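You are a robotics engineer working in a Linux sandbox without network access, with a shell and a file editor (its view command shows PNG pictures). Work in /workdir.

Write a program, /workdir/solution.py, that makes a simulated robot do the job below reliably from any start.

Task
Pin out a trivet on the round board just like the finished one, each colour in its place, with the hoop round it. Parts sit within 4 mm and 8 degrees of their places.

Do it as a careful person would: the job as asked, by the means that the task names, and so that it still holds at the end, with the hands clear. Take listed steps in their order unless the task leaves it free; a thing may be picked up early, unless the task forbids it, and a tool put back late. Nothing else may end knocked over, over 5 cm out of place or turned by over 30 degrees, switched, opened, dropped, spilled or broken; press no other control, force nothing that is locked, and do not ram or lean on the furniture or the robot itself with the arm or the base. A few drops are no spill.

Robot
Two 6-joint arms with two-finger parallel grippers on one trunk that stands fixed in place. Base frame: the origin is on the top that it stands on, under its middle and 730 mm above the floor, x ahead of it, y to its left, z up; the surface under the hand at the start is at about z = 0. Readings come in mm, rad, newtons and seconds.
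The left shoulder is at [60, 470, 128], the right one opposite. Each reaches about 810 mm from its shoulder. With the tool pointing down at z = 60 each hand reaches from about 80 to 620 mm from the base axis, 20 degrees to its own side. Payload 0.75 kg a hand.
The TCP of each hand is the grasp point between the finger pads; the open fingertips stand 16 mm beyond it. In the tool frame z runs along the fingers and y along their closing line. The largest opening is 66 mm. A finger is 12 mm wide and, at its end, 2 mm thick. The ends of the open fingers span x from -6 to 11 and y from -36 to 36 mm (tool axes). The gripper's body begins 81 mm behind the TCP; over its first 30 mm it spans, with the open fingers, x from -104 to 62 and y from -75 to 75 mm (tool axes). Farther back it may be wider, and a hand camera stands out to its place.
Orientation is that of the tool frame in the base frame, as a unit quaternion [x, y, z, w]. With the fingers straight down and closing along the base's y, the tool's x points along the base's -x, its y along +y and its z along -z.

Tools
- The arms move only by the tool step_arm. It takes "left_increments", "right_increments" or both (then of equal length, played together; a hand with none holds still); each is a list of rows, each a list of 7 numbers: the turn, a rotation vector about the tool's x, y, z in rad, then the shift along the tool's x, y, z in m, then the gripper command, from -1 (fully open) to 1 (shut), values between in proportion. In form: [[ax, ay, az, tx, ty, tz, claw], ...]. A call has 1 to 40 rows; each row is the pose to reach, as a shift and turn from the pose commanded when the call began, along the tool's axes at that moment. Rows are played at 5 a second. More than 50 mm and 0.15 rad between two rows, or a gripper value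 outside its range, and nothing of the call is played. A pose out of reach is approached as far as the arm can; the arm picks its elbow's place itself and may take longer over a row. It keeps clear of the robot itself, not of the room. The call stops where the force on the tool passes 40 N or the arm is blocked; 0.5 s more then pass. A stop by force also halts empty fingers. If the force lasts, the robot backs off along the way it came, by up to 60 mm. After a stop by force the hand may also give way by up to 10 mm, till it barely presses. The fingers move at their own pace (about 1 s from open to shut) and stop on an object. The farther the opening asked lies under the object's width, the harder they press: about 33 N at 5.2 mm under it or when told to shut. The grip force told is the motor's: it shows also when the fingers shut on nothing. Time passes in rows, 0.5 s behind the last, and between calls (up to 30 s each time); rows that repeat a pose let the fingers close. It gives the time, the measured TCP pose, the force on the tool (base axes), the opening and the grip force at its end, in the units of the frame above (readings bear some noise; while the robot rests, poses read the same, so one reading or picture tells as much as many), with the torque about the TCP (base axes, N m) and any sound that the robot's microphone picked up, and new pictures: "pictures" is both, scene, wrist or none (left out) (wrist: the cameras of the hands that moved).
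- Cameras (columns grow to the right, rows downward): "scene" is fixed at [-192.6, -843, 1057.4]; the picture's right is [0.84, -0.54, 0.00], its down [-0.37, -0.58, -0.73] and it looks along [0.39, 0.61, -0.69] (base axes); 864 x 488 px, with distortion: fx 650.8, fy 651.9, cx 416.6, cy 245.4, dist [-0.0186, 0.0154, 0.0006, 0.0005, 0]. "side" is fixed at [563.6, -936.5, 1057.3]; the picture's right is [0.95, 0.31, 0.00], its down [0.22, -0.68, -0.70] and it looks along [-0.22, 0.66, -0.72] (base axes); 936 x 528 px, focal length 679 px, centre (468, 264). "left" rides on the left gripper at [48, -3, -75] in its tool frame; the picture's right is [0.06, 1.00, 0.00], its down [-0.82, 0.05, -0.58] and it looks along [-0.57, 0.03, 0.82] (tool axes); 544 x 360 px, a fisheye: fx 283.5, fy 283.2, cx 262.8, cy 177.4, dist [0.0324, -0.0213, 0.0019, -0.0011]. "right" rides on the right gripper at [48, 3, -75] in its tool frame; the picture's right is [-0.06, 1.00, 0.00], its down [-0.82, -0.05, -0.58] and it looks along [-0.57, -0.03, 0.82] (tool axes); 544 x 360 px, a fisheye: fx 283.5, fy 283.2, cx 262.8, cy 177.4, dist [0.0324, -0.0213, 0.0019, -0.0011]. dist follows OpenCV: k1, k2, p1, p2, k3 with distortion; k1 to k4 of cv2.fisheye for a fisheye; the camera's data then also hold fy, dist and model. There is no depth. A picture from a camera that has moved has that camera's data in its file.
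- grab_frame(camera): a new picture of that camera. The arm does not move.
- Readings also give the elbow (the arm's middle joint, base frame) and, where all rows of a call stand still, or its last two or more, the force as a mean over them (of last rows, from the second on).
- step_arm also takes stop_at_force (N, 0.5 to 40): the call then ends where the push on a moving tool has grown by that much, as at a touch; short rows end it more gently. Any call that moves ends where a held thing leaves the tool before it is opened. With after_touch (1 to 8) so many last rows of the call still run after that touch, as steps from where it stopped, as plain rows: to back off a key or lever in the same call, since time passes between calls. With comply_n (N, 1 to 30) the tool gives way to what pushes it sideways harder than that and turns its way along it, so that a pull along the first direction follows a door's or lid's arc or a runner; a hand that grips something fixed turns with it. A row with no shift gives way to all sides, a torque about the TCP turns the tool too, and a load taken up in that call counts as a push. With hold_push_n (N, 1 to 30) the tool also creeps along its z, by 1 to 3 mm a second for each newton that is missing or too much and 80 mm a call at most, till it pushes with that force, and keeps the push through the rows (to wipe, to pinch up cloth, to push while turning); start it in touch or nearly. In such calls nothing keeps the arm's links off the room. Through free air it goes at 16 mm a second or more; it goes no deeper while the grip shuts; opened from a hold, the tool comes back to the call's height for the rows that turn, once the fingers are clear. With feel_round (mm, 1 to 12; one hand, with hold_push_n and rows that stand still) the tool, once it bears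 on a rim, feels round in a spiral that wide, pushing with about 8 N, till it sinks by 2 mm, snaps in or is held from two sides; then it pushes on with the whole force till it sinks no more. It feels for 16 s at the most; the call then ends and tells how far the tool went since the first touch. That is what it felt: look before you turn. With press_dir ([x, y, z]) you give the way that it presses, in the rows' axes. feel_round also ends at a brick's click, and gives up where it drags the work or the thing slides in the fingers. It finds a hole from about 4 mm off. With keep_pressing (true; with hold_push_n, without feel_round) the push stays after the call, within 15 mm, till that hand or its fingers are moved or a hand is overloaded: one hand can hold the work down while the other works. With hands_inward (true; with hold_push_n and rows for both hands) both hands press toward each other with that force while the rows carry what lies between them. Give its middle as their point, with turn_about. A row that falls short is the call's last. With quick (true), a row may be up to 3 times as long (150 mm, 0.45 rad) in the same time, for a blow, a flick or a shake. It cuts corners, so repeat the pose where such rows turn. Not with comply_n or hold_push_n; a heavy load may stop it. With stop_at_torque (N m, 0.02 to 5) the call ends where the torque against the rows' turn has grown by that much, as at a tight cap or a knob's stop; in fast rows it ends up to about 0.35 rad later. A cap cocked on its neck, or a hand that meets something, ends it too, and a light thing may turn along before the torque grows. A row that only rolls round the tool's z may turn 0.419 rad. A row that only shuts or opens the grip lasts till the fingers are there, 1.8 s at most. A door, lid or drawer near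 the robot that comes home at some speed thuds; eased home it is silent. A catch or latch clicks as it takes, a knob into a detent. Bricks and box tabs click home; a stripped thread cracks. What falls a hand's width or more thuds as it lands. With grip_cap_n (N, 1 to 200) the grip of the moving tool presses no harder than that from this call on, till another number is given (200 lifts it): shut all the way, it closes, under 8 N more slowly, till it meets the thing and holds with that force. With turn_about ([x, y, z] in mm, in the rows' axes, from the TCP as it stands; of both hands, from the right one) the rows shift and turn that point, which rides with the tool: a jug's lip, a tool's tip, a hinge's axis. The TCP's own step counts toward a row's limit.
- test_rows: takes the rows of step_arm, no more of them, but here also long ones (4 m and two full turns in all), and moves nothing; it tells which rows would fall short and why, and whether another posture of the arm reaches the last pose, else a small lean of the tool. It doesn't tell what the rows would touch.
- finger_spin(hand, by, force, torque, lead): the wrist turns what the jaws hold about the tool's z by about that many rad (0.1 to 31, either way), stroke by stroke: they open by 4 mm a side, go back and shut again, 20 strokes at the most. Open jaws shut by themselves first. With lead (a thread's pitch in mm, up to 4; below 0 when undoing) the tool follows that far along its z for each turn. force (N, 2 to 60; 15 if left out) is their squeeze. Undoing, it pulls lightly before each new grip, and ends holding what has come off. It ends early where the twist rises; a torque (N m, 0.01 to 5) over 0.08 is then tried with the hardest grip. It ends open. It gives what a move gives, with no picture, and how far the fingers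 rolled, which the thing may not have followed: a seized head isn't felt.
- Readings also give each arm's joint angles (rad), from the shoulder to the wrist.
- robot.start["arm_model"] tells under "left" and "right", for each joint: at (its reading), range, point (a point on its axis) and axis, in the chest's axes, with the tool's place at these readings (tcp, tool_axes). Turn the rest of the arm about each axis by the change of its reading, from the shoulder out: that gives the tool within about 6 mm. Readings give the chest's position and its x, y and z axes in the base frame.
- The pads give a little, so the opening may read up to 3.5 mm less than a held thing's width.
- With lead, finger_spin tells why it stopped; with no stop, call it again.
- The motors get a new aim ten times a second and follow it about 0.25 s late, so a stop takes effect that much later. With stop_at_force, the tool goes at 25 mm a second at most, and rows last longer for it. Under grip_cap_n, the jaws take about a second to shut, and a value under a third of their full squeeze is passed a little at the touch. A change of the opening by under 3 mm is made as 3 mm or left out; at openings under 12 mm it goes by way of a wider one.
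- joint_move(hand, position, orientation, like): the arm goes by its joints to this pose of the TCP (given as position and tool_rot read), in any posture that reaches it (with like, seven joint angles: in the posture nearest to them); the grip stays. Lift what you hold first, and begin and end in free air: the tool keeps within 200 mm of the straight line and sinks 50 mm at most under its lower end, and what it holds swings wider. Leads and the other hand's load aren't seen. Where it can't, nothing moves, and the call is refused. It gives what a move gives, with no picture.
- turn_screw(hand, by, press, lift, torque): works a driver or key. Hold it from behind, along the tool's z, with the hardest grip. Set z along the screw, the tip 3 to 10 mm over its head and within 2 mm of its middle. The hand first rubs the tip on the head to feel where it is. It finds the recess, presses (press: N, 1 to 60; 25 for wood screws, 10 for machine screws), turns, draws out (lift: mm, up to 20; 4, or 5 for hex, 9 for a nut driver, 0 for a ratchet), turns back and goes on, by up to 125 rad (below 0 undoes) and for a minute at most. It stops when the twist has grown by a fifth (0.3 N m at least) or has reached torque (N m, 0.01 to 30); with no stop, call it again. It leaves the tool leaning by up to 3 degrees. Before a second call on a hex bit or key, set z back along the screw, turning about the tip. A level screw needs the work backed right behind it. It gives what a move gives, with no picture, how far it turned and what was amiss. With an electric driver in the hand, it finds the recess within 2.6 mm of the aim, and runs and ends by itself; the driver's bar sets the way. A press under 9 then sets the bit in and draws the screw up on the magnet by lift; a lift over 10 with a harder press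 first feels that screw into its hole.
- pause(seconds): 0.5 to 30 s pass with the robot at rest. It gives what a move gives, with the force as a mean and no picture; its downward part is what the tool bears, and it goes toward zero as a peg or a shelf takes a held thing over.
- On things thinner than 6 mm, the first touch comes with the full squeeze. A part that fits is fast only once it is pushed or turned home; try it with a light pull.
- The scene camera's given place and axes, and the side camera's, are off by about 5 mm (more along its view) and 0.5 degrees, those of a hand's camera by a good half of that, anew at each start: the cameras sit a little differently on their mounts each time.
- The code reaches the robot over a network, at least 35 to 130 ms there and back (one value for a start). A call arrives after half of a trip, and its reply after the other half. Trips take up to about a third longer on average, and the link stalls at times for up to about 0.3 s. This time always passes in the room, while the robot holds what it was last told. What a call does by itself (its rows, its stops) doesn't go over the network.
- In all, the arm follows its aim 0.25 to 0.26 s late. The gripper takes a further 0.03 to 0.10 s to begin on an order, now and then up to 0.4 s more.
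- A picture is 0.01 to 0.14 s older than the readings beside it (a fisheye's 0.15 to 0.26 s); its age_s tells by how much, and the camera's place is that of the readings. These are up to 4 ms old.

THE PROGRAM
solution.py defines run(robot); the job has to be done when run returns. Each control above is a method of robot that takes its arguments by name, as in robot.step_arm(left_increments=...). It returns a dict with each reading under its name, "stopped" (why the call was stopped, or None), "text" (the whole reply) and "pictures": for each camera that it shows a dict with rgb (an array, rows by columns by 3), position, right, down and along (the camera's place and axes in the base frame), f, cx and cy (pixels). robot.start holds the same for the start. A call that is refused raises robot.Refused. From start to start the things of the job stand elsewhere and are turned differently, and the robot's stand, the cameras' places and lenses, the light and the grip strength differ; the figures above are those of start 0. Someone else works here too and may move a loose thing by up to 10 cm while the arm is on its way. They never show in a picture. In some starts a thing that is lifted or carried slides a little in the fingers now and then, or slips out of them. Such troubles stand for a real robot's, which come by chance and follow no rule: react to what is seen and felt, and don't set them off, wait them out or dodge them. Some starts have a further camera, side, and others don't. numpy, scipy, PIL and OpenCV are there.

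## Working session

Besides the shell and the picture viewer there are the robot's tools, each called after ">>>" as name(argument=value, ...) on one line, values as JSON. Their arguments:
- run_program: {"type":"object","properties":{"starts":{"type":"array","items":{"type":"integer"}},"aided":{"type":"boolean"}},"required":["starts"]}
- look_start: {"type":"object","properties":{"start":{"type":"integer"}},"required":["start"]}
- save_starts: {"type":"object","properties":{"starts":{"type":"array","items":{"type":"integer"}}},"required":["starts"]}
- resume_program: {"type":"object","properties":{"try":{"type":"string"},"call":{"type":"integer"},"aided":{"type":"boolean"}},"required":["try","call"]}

Start 0 reads:
time_s: 0.0
left_position: [300.4, 291.9, 338.6]
left_tool_rot: [0.0, 1.0, 0.004, -0.005]
left_contact_force: [-0.2, -0.6, 0.2]
left_ft_torque: [0.02, 0.04, 0.0]
left_width: 66.0
left_gripper_force: 0.0
left_joint angles: [0.639, -0.127, 0.0, 1.34, 0.0, 1.943, 0.637]
left_elbow: [77.0, 456.8, 433.1]
right_position: [288.7, -9.6, 222.1]
right_tool_rot: [-0.002, 1.0, -0.007, -0.005]
right_contact_force: [0.2, 0.9, 0.7]
right_ft_torque: [-0.02, 0.01, 0.02]
right_width: 66.0
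right_gripper_force: 0.1
right_joint angles: [1.108, 0.672, 0.0, 0.572, 0.003, 1.915, 1.105]
right_elbow: [164.2, -261.0, 326.2]
chest position: [0.1, -0.0, 128.1]
chest axes: [[1.0, 0.0, 0.0], [0.0, 1.0, 0.0], [0.0, 0.0, 1.0]]
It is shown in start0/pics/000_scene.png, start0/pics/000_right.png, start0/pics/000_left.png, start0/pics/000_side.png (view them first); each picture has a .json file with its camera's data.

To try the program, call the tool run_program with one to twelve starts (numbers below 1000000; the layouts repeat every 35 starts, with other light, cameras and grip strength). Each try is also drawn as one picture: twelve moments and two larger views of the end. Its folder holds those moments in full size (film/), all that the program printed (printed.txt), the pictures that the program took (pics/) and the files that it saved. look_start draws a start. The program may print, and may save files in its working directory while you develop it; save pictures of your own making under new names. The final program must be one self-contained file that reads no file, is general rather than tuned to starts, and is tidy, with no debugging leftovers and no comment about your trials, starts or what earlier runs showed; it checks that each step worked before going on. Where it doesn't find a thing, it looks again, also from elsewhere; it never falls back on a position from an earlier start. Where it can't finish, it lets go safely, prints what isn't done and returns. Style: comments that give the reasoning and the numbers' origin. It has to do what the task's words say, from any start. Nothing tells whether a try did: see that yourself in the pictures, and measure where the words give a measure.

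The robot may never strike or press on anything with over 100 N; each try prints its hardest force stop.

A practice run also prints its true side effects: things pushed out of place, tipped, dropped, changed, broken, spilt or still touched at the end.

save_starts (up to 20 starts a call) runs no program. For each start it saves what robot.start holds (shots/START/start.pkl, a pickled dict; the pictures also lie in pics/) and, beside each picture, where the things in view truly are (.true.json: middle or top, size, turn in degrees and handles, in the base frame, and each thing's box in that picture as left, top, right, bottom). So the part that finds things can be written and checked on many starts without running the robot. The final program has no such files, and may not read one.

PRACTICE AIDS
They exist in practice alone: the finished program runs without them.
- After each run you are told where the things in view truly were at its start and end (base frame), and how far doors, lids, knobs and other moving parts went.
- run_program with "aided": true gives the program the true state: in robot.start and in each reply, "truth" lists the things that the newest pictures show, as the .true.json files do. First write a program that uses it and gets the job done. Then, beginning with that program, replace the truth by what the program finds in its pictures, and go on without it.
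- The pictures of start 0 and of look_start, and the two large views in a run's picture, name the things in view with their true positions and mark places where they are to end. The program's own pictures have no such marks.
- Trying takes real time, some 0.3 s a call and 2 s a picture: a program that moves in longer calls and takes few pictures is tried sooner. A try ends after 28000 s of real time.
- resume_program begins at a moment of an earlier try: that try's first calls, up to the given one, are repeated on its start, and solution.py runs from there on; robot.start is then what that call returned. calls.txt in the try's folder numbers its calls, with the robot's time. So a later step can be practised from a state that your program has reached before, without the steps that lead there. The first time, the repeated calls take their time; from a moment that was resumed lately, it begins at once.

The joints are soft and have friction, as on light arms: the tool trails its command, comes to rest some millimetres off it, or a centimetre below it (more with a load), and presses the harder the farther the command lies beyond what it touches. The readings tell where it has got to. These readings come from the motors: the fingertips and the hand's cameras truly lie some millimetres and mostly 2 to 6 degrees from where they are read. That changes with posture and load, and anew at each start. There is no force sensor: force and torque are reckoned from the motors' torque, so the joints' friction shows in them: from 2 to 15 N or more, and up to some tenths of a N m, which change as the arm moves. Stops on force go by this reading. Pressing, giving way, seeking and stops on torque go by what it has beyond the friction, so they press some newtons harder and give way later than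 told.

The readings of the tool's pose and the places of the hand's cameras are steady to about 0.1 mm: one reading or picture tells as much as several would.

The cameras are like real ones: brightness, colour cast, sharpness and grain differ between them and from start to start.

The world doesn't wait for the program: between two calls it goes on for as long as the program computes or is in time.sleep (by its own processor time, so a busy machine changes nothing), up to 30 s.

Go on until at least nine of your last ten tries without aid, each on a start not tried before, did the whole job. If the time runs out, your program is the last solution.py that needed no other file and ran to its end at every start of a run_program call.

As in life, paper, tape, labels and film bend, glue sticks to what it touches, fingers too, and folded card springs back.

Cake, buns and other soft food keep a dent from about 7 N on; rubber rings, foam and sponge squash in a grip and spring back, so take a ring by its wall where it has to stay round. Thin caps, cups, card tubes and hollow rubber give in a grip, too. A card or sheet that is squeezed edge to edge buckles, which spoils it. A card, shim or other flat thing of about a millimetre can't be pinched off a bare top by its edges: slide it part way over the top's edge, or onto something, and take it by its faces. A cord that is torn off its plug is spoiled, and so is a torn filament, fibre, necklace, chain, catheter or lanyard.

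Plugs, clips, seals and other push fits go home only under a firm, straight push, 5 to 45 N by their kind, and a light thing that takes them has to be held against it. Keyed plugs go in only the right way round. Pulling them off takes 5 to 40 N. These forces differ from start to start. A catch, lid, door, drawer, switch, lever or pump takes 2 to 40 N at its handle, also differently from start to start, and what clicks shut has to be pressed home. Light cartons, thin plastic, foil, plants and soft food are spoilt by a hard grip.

```bash
cd /workdir; ls -laR . | head -50; nproc; free -g; python3 -c "import cv2, numpy, scipy; print(cv2.__version__, numpy.__version__, scipy.__version__)"; for f in start0/pics/*.json; do echo $f; cat $f; echo; done
```

```text
.:
total 16
drwxr-xr-x  4 agent agent 4096 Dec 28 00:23 .
drwxr-xr-x 22 root  root  4096 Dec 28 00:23 ..
drwxr-xr-x  2 agent agent 4096 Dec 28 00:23 pics
drwxr-xr-x  3 agent agent 4096 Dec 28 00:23 start0

./pics:
total 8
drwxr-xr-x 2 agent agent 4096 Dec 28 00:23 .
drwxr-xr-x 4 agent agent 4096 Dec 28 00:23 ..

./start0:
total 12
drwxr-xr-x 3 agent agent 4096 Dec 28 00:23 .
drwxr-xr-x 4 agent agent 4096 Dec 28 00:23 ..
drwxr-xr-x 2 agent agent 4096 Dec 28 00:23 pics

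./start0/pics:
total 1860
drwxr-xr-x 2 agent agent   4096 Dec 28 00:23 .
drwxr-xr-x 3 agent agent   4096 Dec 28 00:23 ..
-rw-r--r-- 1 agent agent    271 Jan  1  1970 000_left.json
-rw-r--r-- 1 agent agent 305111 Jan  1  1970 000_left.png
-rw-r--r-- 1 agent agent    273 Jan  1  1970 000_right.json
-rw-r--r-- 1 agent agent 270532 Jan  1  1970 000_right.png
-rw-r--r-- 1 agent agent    271 Jan  1  1970 000_scene.json
-rw-r--r-- 1 agent agent 628083 Jan  1  1970 000_scene.png
-rw-r--r-- 1 agent agent    193 Jan  1  1970 000_side.json
-rw-r--r-- 1 agent agent 667215 Jan  1  1970 000_side.png
2
               total        used        free      shared  buff/cache   available
Mem:               3           0           3           0           0           3
Swap:              0           0           0
4.12.0 2.3.5 1.16.1
start0/pics/000_left.json
{"position": [252.5, 289.4, 413.8], "right": [-0.0582, 0.9983, 0.0087], "down": [0.8222, 0.043, 0.5676], "along": [0.5662, 0.0403, -0.8233], "f": 283.5, "cx": 262.8, "cy": 177.4, "fy": 283.2, "dist": [0.0324, -0.0213, 0.0019, -0.0011], "model": "fisheye", "age_s": 0.234}
start0/pics/000_right.json
{"position": [241.6, -6.9, 298.6], "right": [0.0566, 0.9983, -0.0149], "down": [0.8223, -0.0382, 0.5677], "along": [0.5662, -0.0444, -0.8231], "f": 283.5, "cx": 262.8, "cy": 177.4, "fy": 283.2, "dist": [0.0324, -0.0213, 0.0019, -0.0011], "model": "fisheye", "age_s": 0.203}
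start0/pics/000_scene.json
{"position": [-192.6, -843.0, 1057.4], "right": [0.8438, -0.5367, 0.0], "down": [-0.3688, -0.5798, -0.7266], "along": [0.39, 0.613, -0.6871], "f": 650.8, "cx": 416.6, "cy": 245.4, "fy": 651.9, "dist": [-0.0186, 0.0154, 0.0006, 0.0005, 0], "model": "radial", "age_s": 0.1}
start0/pics/000_side.json
{"position": [563.6, -936.5, 1057.3], "right": [0.9504, 0.311, 0.0], "down": [0.223, -0.6815, -0.697], "along": [-0.2167, 0.6624, -0.7171], "f": 679.1, "cx": 468.0, "cy": 264.0, "age_s": 0.094}
```

View /workdir/start0/pics/000_scene.png

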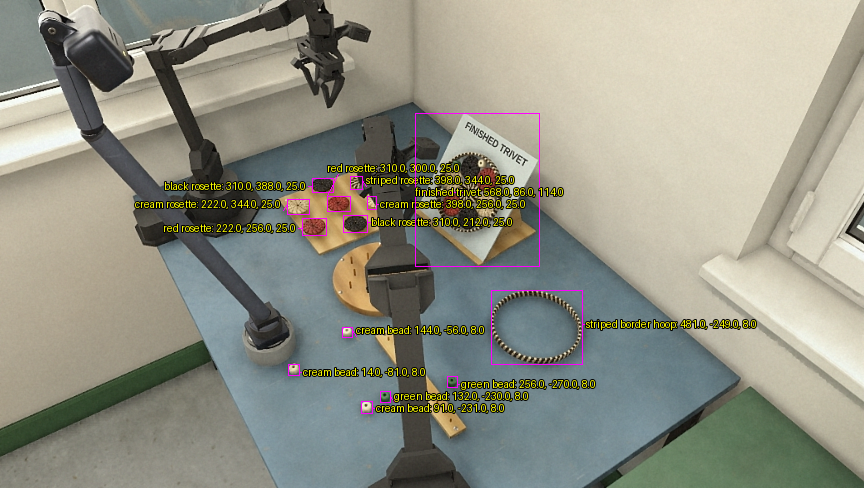

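View /workdir/start0/pics/000_right.png

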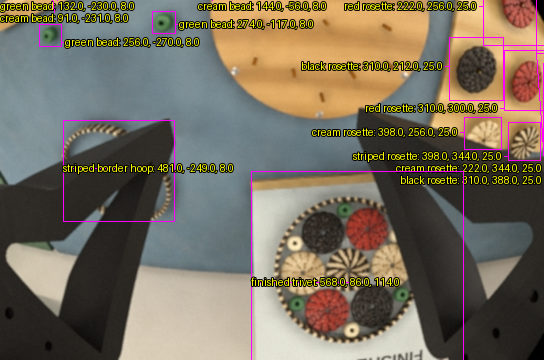

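View /workdir/start0/pics/000_left.png

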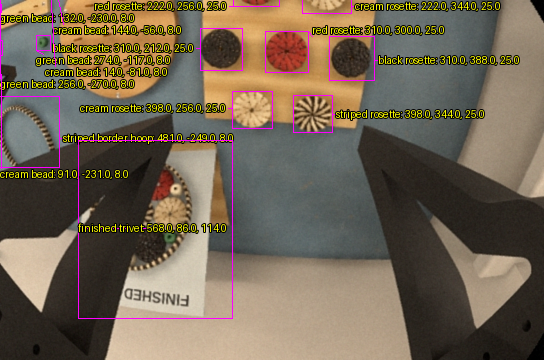

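View /workdir/start0/pics/000_side.png

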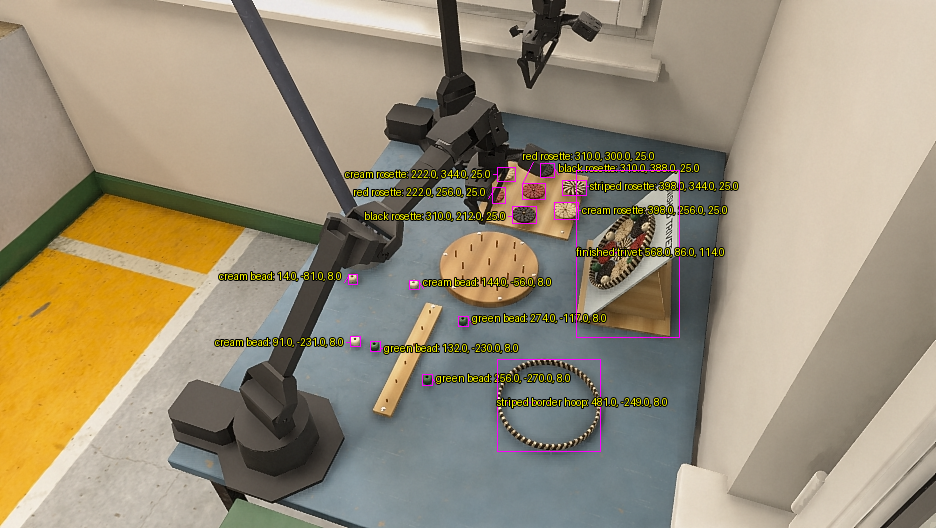

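>>> save_starts(starts=[0,1,2,3,4,5,6,7,8,9,10,11,12,13,14,15,16,17,18,19])

```text
shots/0: start.pkl, pics/000_scene.true.json, pics/000_right.true.json, pics/000_left.true.json, pics/000_side.true.json
shots/1: start.pkl, pics/000_scene.true.json, pics/000_right.true.json, pics/000_left.true.json, pics/000_side.true.json
shots/2: start.pkl, pics/000_scene.true.json, pics/000_right.true.json, pics/000_left.true.json, pics/000_side.true.json
shots/3: start.pkl, pics/000_scene.true.json, pics/000_right.true.json, pics/000_left.true.json, pics/000_side.true.json
shots/4: start.pkl, pics/000_scene.true.json, pics/000_right.true.json, pics/000_left.true.json, pics/000_side.true.json
shots/5: start.pkl, pics/000_scene.true.json, pics/000_right.true.json, pics/000_left.true.json, pics/000_side.true.json
shots/6: start.pkl, pics/000_scene.true.json, pics/000_right.true.json, pics/000_left.true.json, pics/000_side.true.json
shots/7: start.pkl, pics/000_scene.true.json, pics/000_right.true.json, pics/000_left.true.json, pics/000_side.true.json
shots/8: start.pkl, pics/000_scene.true.json, pics/000_right.true.json, pics/000_left.true.json, pics/000_side.true.json
shots/9: start.pkl, pics/000_scene.true.json, pics/000_right.true.json, pics/000_left.true.json, pics/000_side.true.json
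shots/10: start.pkl, pics/000_scene.true.json, pics/000_right.true.json, pics/000_left.true.json, pics/000_side.true.json
shots/11: start.pkl, pics/000_scene.true.json, pics/000_right.true.json, pics/000_left.true.json, pics/000_side.true.json
shots/12: start.pkl, pics/000_scene.true.json, pics/000_right.true.json, pics/000_left.true.json, pics/000_side.true.json
shots/13: start.pkl, pics/000_scene.true.json, pics/000_right.true.json, pics/000_left.true.json, pics/000_side.true.json
shots/14: start.pkl, pics/000_scene.true.json, pics/000_right.true.json, pics/000_left.true.json, pics/000_side.true.json
shots/15: start.pkl, pics/000_scene.true.json, pics/000_right.true.json, pics/000_left.true.json, pics/000_side.true.json
shots/16: start.pkl, pics/000_scene.true.json, pics/000_right.true.json, pics/000_left.true.json, pics/000_side.true.json
shots/17: start.pkl, pics/000_scene.true.json, pics/000_right.true.json, pics/000_left.true.json, pics/000_side.true.json
shots/18: start.pkl, pics/000_scene.true.json, pics/000_right.true.json, pics/000_left.true.json, pics/000_side.true.json
shots/19: start.pkl, pics/000_scene.true.json, pics/000_right.true.json, pics/000_left.true.json, pics/000_side.true.json
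```

>>> save_starts(starts=[20,21,22,23,24,25,26,27,28,29,30,31,32,33,34])

```text
shots/20: start.pkl, pics/000_scene.true.json, pics/000_right.true.json, pics/000_left.true.json, pics/000_side.true.json
shots/21: start.pkl, pics/000_scene.true.json, pics/000_right.true.json, pics/000_left.true.json, pics/000_side.true.json
shots/22: start.pkl, pics/000_scene.true.json, pics/000_right.true.json, pics/000_left.true.json, pics/000_side.true.json
shots/23: start.pkl, pics/000_scene.true.json, pics/000_right.true.json, pics/000_left.true.json, pics/000_side.true.json
shots/24: start.pkl, pics/000_scene.true.json, pics/000_right.true.json, pics/000_left.true.json, pics/000_side.true.json
shots/25: start.pkl, pics/000_scene.true.json, pics/000_right.true.json, pics/000_left.true.json, pics/000_side.true.json
shots/26: start.pkl, pics/000_scene.true.json, pics/000_right.true.json, pics/000_left.true.json, pics/000_side.true.json
shots/27: start.pkl, pics/000_scene.true.json, pics/000_right.true.json, pics/000_left.true.json, pics/000_side.true.json
shots/28: start.pkl, pics/000_scene.true.json, pics/000_right.true.json, pics/000_left.true.json, pics/000_side.true.json
shots/29: start.pkl, pics/000_scene.true.json, pics/000_right.true.json, pics/000_left.true.json, pics/000_side.true.json
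shots/30: start.pkl, pics/000_scene.true.json, pics/000_right.true.json, pics/000_left.true.json, pics/000_side.true.json
shots/31: start.pkl, pics/000_scene.true.json, pics/000_right.true.json, pics/000_left.true.json, pics/000_side.true.json
shots/32: start.pkl, pics/000_scene.true.json, pics/000_right.true.json, pics/000_left.true.json, pics/000_side.true.json
shots/33: start.pkl, pics/000_scene.true.json, pics/000_right.true.json, pics/000_left.true.json, pics/000_side.true.json
shots/34: start.pkl, pics/000_scene.true.json, pics/000_right.true.json, pics/000_left.true.json, pics/000_side.true.json
```

```bash
cd /workdir; ls -R shots/0; cat shots/0/pics/000_scene.true.json; echo; cat shots/0/pics/000_side.true.json; echo; python3 -c "
import pickle
d=pickle.load(open('shots/0/start.pkl','rb'))
for k,v in d.items():
    if k=='pictures':
        for c,p in v.items(): print(c,{a:(b if a!='rgb' else b.shape) for a,b in p.items()})
    else: print(k,repr(v))
"
```

```text
shots/0:
pics
start.pkl

shots/0/pics:
000_left.json
000_left.png
000_left.true.json
000_right.json
000_right.png
000_right.true.json
000_scene.json
000_scene.png
000_scene.true.json
000_side.json
000_side.png
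000_side.true.json
{"time_s": 0.0, "things": [{"name": "striped rosette", "centre": [398.0, 344.0, 25.0], "size": [55.0, 55.0, 6.0], "yaw": 90.0, "tilt": 0, "foot_top_z": [22.0, 28.0], "box": [350, 176, 362, 189]}, {"name": "cream rosette", "centre": [222.0, 344.0, 25.0], "size": [55.0, 55.0, 6.0], "yaw": 90.0, "tilt": 0, "foot_top_z": [22.0, 28.0], "box": [287, 199, 309, 214]}, {"name": "red rosette", "centre": [222.0, 256.0, 25.0], "size": [55.0, 55.0, 6.0], "yaw": 90.0, "tilt": 0, "foot_top_z": [22.0, 28.0], "box": [302, 218, 326, 235]}, {"name": "black rosette", "centre": [310.0, 388.0, 25.0], "size": [55.0, 55.0, 6.0], "yaw": 90.0, "tilt": 0, "foot_top_z": [22.0, 28.0], "box": [312, 178, 333, 192]}, {"name": "cream rosette", "centre": [398.0, 256.0, 25.0], "size": [55.0, 55.0, 6.0], "yaw": 99.0, "tilt": 0, "foot_top_z": [22.0, 28.0], "box": [367, 196, 376, 209]}, {"name": "red rosette", "centre": [310.0, 300.0, 25.0], "size": [55.0, 55.0, 6.0], "yaw": 90.0, "tilt": 0, "foot_top_z": [22.0, 28.0], "box": [327, 196, 350, 211]}, {"name": "black rosette", "centre": [310.0, 212.0, 25.0], "size": [55.0, 55.0, 6.0], "yaw": 90.0, "tilt": 0, "foot_top_z": [22.0, 28.0], "box": [343, 215, 367, 232]}, {"name": "green bead", "centre": [132.0, -230.0, 8.0], "size": [18.0, 19.0, 15.0], "yaw": -6.0, "tilt": 0, "foot_top_z": [0.0, 15.0], "box": [380, 391, 390, 402]}, {"name": "cream bead", "centre": [144.0, -56.0, 8.0], "size": [18.0, 19.0, 15.0], "yaw": -158.0, "tilt": 0, "foot_top_z": [0.0, 15.0], "box": [342, 327, 352, 337]}, {"name": "green bead", "centre": [274.0, -117.0, 8.0], "size": [18.0, 19.0, 15.0], "yaw": 129.0, "tilt": 0, "foot_top_z": [0.0, 15.0]}, {"name": "cream bead", "centre": [14.0, -81.0, 8.0], "size": [18.0, 19.0, 15.0], "yaw": -123.0, "tilt": 0, "foot_top_z": [0.0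, 15.0], "box": [288, 364, 299, 375]}, {"name": "green bead", "centre": [256.0, -270.0, 8.0], "size": [18.0, 19.0, 15.0], "yaw": 85.0, "tilt": 0, "foot_top_z": [0.0, 15.0], "box": [447, 376, 457, 387]}, {"name": "cream bead", "centre": [91.0, -231.0, 8.0], "size": [18.0, 19.0, 15.0], "yaw": 117.0, "tilt": 0, "foot_top_z": [0.0, 15.0], "box": [361, 401, 372, 413]}, {"name": "striped border hoop", "centre": [481.0, -249.0, 8.0], "size": [184.0, 184.0, 15.0], "yaw": -158.0, "tilt": 0, "foot_top_z": [0.0, 15.0], "box": [491, 290, 582, 364]}, {"name": "finished trivet", "centre": [568.0, 86.0, 114.0], "size": [240.0, 185.0, 228.0], "yaw": -84.0, "tilt": 0, "foot_top_z": [0.0, 228.0], "box": [415, 113, 539, 266]}]}
{"time_s": 0.0, "things": [{"name": "striped rosette", "centre": [398.0, 344.0, 25.0], "size": [55.0, 55.0, 6.0], "yaw": 90.0, "tilt": 0, "foot_top_z": [22.0, 28.0], "box": [562, 180, 586, 195]}, {"name": "cream rosette", "centre": [222.0, 344.0, 25.0], "size": [55.0, 55.0, 6.0], "yaw": 90.0, "tilt": 0, "foot_top_z": [22.0, 28.0], "box": [497, 167, 515, 181]}, {"name": "red rosette", "centre": [222.0, 256.0, 25.0], "size": [55.0, 55.0, 6.0], "yaw": 90.0, "tilt": 0, "foot_top_z": [22.0, 28.0], "box": [492, 187, 505, 203]}, {"name": "black rosette", "centre": [310.0, 388.0, 25.0], "size": [55.0, 55.0, 6.0], "yaw": 90.0, "tilt": 0, "foot_top_z": [22.0, 28.0], "box": [540, 163, 554, 177]}, {"name": "cream rosette", "centre": [398.0, 256.0, 25.0], "size": [55.0, 55.0, 6.0], "yaw": 99.0, "tilt": 0, "foot_top_z": [22.0, 28.0], "box": [554, 202, 578, 219]}, {"name": "red rosette", "centre": [310.0, 300.0, 25.0], "size": [55.0, 55.0, 6.0], "yaw": 90.0, "tilt": 0, "foot_top_z": [22.0, 28.0], "box": [522, 183, 545, 199]}, {"name": "black rosette", "centre": [310.0, 212.0, 25.0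], "size": [55.0, 55.0, 6.0], "yaw": 90.0, "tilt": 0, "foot_top_z": [22.0, 28.0], "box": [512, 206, 536, 223]}, {"name": "green bead", "centre": [132.0, -230.0, 8.0], "size": [18.0, 19.0, 15.0], "yaw": -6.0, "tilt": 0, "foot_top_z": [0.0, 15.0], "box": [370, 341, 380, 351]}, {"name": "cream bead", "centre": [144.0, -56.0, 8.0], "size": [18.0, 19.0, 15.0], "yaw": -158.0, "tilt": 0, "foot_top_z": [0.0, 15.0], "box": [409, 280, 419, 289]}, {"name": "green bead", "centre": [274.0, -117.0, 8.0], "size": [18.0, 19.0, 15.0], "yaw": 129.0, "tilt": 0, "foot_top_z": [0.0, 15.0], "box": [458, 316, 468, 326]}, {"name": "cream bead", "centre": [14.0, -81.0, 8.0], "size": [18.0, 19.0, 15.0], "yaw": -123.0, "tilt": 0, "foot_top_z": [0.0, 15.0], "box": [348, 274, 357, 284]}, {"name": "green bead", "centre": [256.0, -270.0, 8.0], "size": [18.0, 19.0, 15.0], "yaw": 85.0, "tilt": 0, "foot_top_z": [0.0, 15.0], "box": [422, 374, 432, 385]}, {"name": "cream bead", "centre": [91.0, -231.0, 8.0], "size": [18.0, 19.0, 15.0], "yaw": 117.0, "tilt": 0, "foot_top_z": [0.0, 15.0], "box": [350, 336, 360, 346]}, {"name": "striped border hoop", "centre": [481.0, -249.0, 8.0], "size": [184.0, 184.0, 15.0], "yaw": -158.0, "tilt": 0, "foot_top_z": [0.0, 15.0], "box": [497, 359, 600, 451]}, {"name": "finished trivet", "centre": [568.0, 86.0, 114.0], "size": [240.0, 185.0, 228.0], "yaw": -84.0, "tilt": 0, "foot_top_z": [0.0, 228.0], "box": [576, 170, 679, 337]}]}
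stopped None
text 'time_s: 0.0\nleft_position: [300.4, 291.9, 338.6]\nleft_tool_rot: [0.0, 1.0, 0.004, -0.005]\nleft_contact_force: [-0.2, -0.6, 0.2]\nleft_ft_torque: [0.02, 0.04, 0.0]\nleft_width: 66.0\nleft_gripper_force: 0.0\nleft_joint angles: [0.639, -0.127, 0.0, 1.34, 0.0, 1.943, 0.637]\nleft_elbow: [77.0, 456.8, 433.1]\nright_position: [288.7, -9.6, 222.1]\nright_tool_rot: [-0.002, 1.0, -0.007, -0.005]\nright_contact_force: [0.2, 0.9, 0.7]\nright_ft_torque: [-0.02, 0.01, 0.02]\nright_width: 66.0\nright_gripper_force: 0.1\nright_joint angles: [1.108, 0.672, 0.0, 0.572, 0.003, 1.915, 1.105]\nright_elbow: [164.2, -261.0, 326.2]\nchest position: [0.1, -0.0, 128.1]\nchest axes: [[1.0, 0.0, 0.0], [0.0, 1.0, 0.0], [0.0, 0.0, 1.0]]'
time_s 0.0
left_position [300.4, 291.9, 338.6]
left_tool_rot [0.0, 1.0, 0.004, -0.005]
left_contact_force [-0.2, -0.6, 0.2]
left_ft_torque [0.02, 0.04, 0.0]
left_width 66.0
left_gripper_force 0.0
left_joint angles [0.639, -0.127, 0.0, 1.34, 0.0, 1.943, 0.637]
left_elbow [77.0, 456.8, 433.1]
right_position [288.7, -9.6, 222.1]
right_tool_rot [-0.002, 1.0, -0.007, -0.005]
right_contact_force [0.2, 0.9, 0.7]
right_ft_torque [-0.02, 0.01, 0.02]
right_width 66.0
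right_gripper_force 0.1
right_joint angles [1.108, 0.672, 0.0, 0.572, 0.003, 1.915, 1.105]
right_elbow [164.2, -261.0, 326.2]
chest position [0.1, -0.0, 128.1]
chest axes [[1.0, 0.0, 0.0], [0.0, 1.0, 0.0], [0.0, 0.0, 1.0]]
scene {'position': array([-192.6, -843. , 1057.4]), 'right': array([ 0.8438, -0.5367,  0.    ]), 'down': array([-0.3688, -0.5798, -0.7266]), 'along': array([ 0.39  ,  0.613 , -0.6871]), 'f': 650.8, 'cx': 416.6, 'cy': 245.4, 'fy': 651.9, 'dist': array([-0.0186,  0.0154,  0.0006,  0.0005,  0.    ]), 'model': 'radial', 'age_s': 0.1, 'rgb': (488, 864, 3)}
right {'position': array([241.6,  -6.9, 298.6]), 'right': array([ 0.0566,  0.9983, -0.0149]), 'down': array([ 0.8223, -0.0382,  0.5677]), 'along': array([ 0.5662, -0.0444, -0.8231]), 'f': 283.5, 'cx': 262.8, 'cy': 177.4, 'fy': 283.2, 'dist': array([ 0.0324, -0.0213,  0.0019, -0.0011]), 'model': 'fisheye', 'age_s': 0.203, 'rgb': (360, 544, 3)}
left {'position': array([252.5, 289.4, 413.8]), 'right': array([-0.0582,  0.9983,  0.0087]), 'down': array([0.8222, 0.043 , 0.5676]), 'along': array([ 0.5662,  0.0403, -0.8233]), 'f': 283.5, 'cx': 262.8, 'cy': 177.4, 'fy': 283.2, 'dist': array([ 0.0324, -0.0213,  0.0019, -0.0011]), 'model': 'fisheye', 'age_s': 0.234, 'rgb': (360, 544, 3)}
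side {'position': array([ 563.6, -936.5, 1057.3]), 'right': array([0.9504, 0.311 , 0.    ]), 'down': array([ 0.223 , -0.6815, -0.697 ]), 'along': array([-0.2167,  0.6624, -0.7171]), 'f': 679.1, 'cx': 468.0, 'cy': 264.0, 'age_s': 0.094, 'rgb': (528, 936, 3)}
arm_model {'left': {'at': [0.63844, -0.12706, 0.0, 1.33971, 0.0, 1.94238, 0.63705], 'range': [[-3.05433, 3.05433], [-1.81514, 1.22173], [0.0, 0.0], [0.03491, 3.10669], [-3.05433, 3.05433], [-1.8326, 2.19911], [-3.05433, 3.05433]], 'point': [[60.0, 470.0, -48.0], [60.0, 470.0, 0.0], [60.0, 470.0, 0.0], [76.9, 457.5, 305.2], [227.3, 345.8, 375.3], [302.5, 290.0, 410.3], [301.4, 290.9, 305.6]], 'axis': [[0.0, 0.0, -1.0], [0.596, 0.803, 0.0], [0.0, 0.0, 0.0], [0.596, 0.803, 0.0], [-0.7521, 0.5582, -0.3505], [0.596, 0.803, 0.0], [0.0109, -0.0081, 0.9999]], 'slides': [False, False, False, False, False, False, False], 'tcp': [300.4, 291.6, 210.6], 'tool_axes': [[-0.9999, 0.0006, 0.0101], [0.0006, 1.0, 0.0081], [-0.0101, 0.0081, -0.9999]]}, 'right': {'at': [1.10881, 0.67248, 0.0, 0.57194, 0.00332, 1.9148, 1.10549], 'range': [[-3.05433, 3.05433], [-1.81514, 1.22173], [0.0, 0.0], [0.03491, 3.10669], [-3.05433, 3.05433], [-1.8326, 2.19911], [-3.05433, 3.05433]], 'point': [[60.0, -470.0, -48.0], [60.0, -470.0, 0.0], [60.0, -470.0, 0.0], [164.1, -261.0, 197.6], [248.5, -91.4, 261.7], [290.7, -6.6, 293.8], [289.6, -8.1, 189.1]], 'axis': [[0.0, 0.0, 1.0], [-0.8952, 0.4457, 0.0], [0.0, 0.0, 0.0], [-0.8952, 0.4457, 0.0], [0.4222, 0.8479, 0.3206], [-0.8956, 0.4448, 0.0031], [-0.0107, -0.0145, -0.9998]], 'slides': [False, False, False, False, False, False, False], 'tcp': [288.7, -9.5, 94.1], 'tool_axes': [[-0.9999, -0.0035, 0.0099], [-0.0037, 0.9999, -0.0144], [-0.0099, -0.0144, -0.9998]]}}
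```

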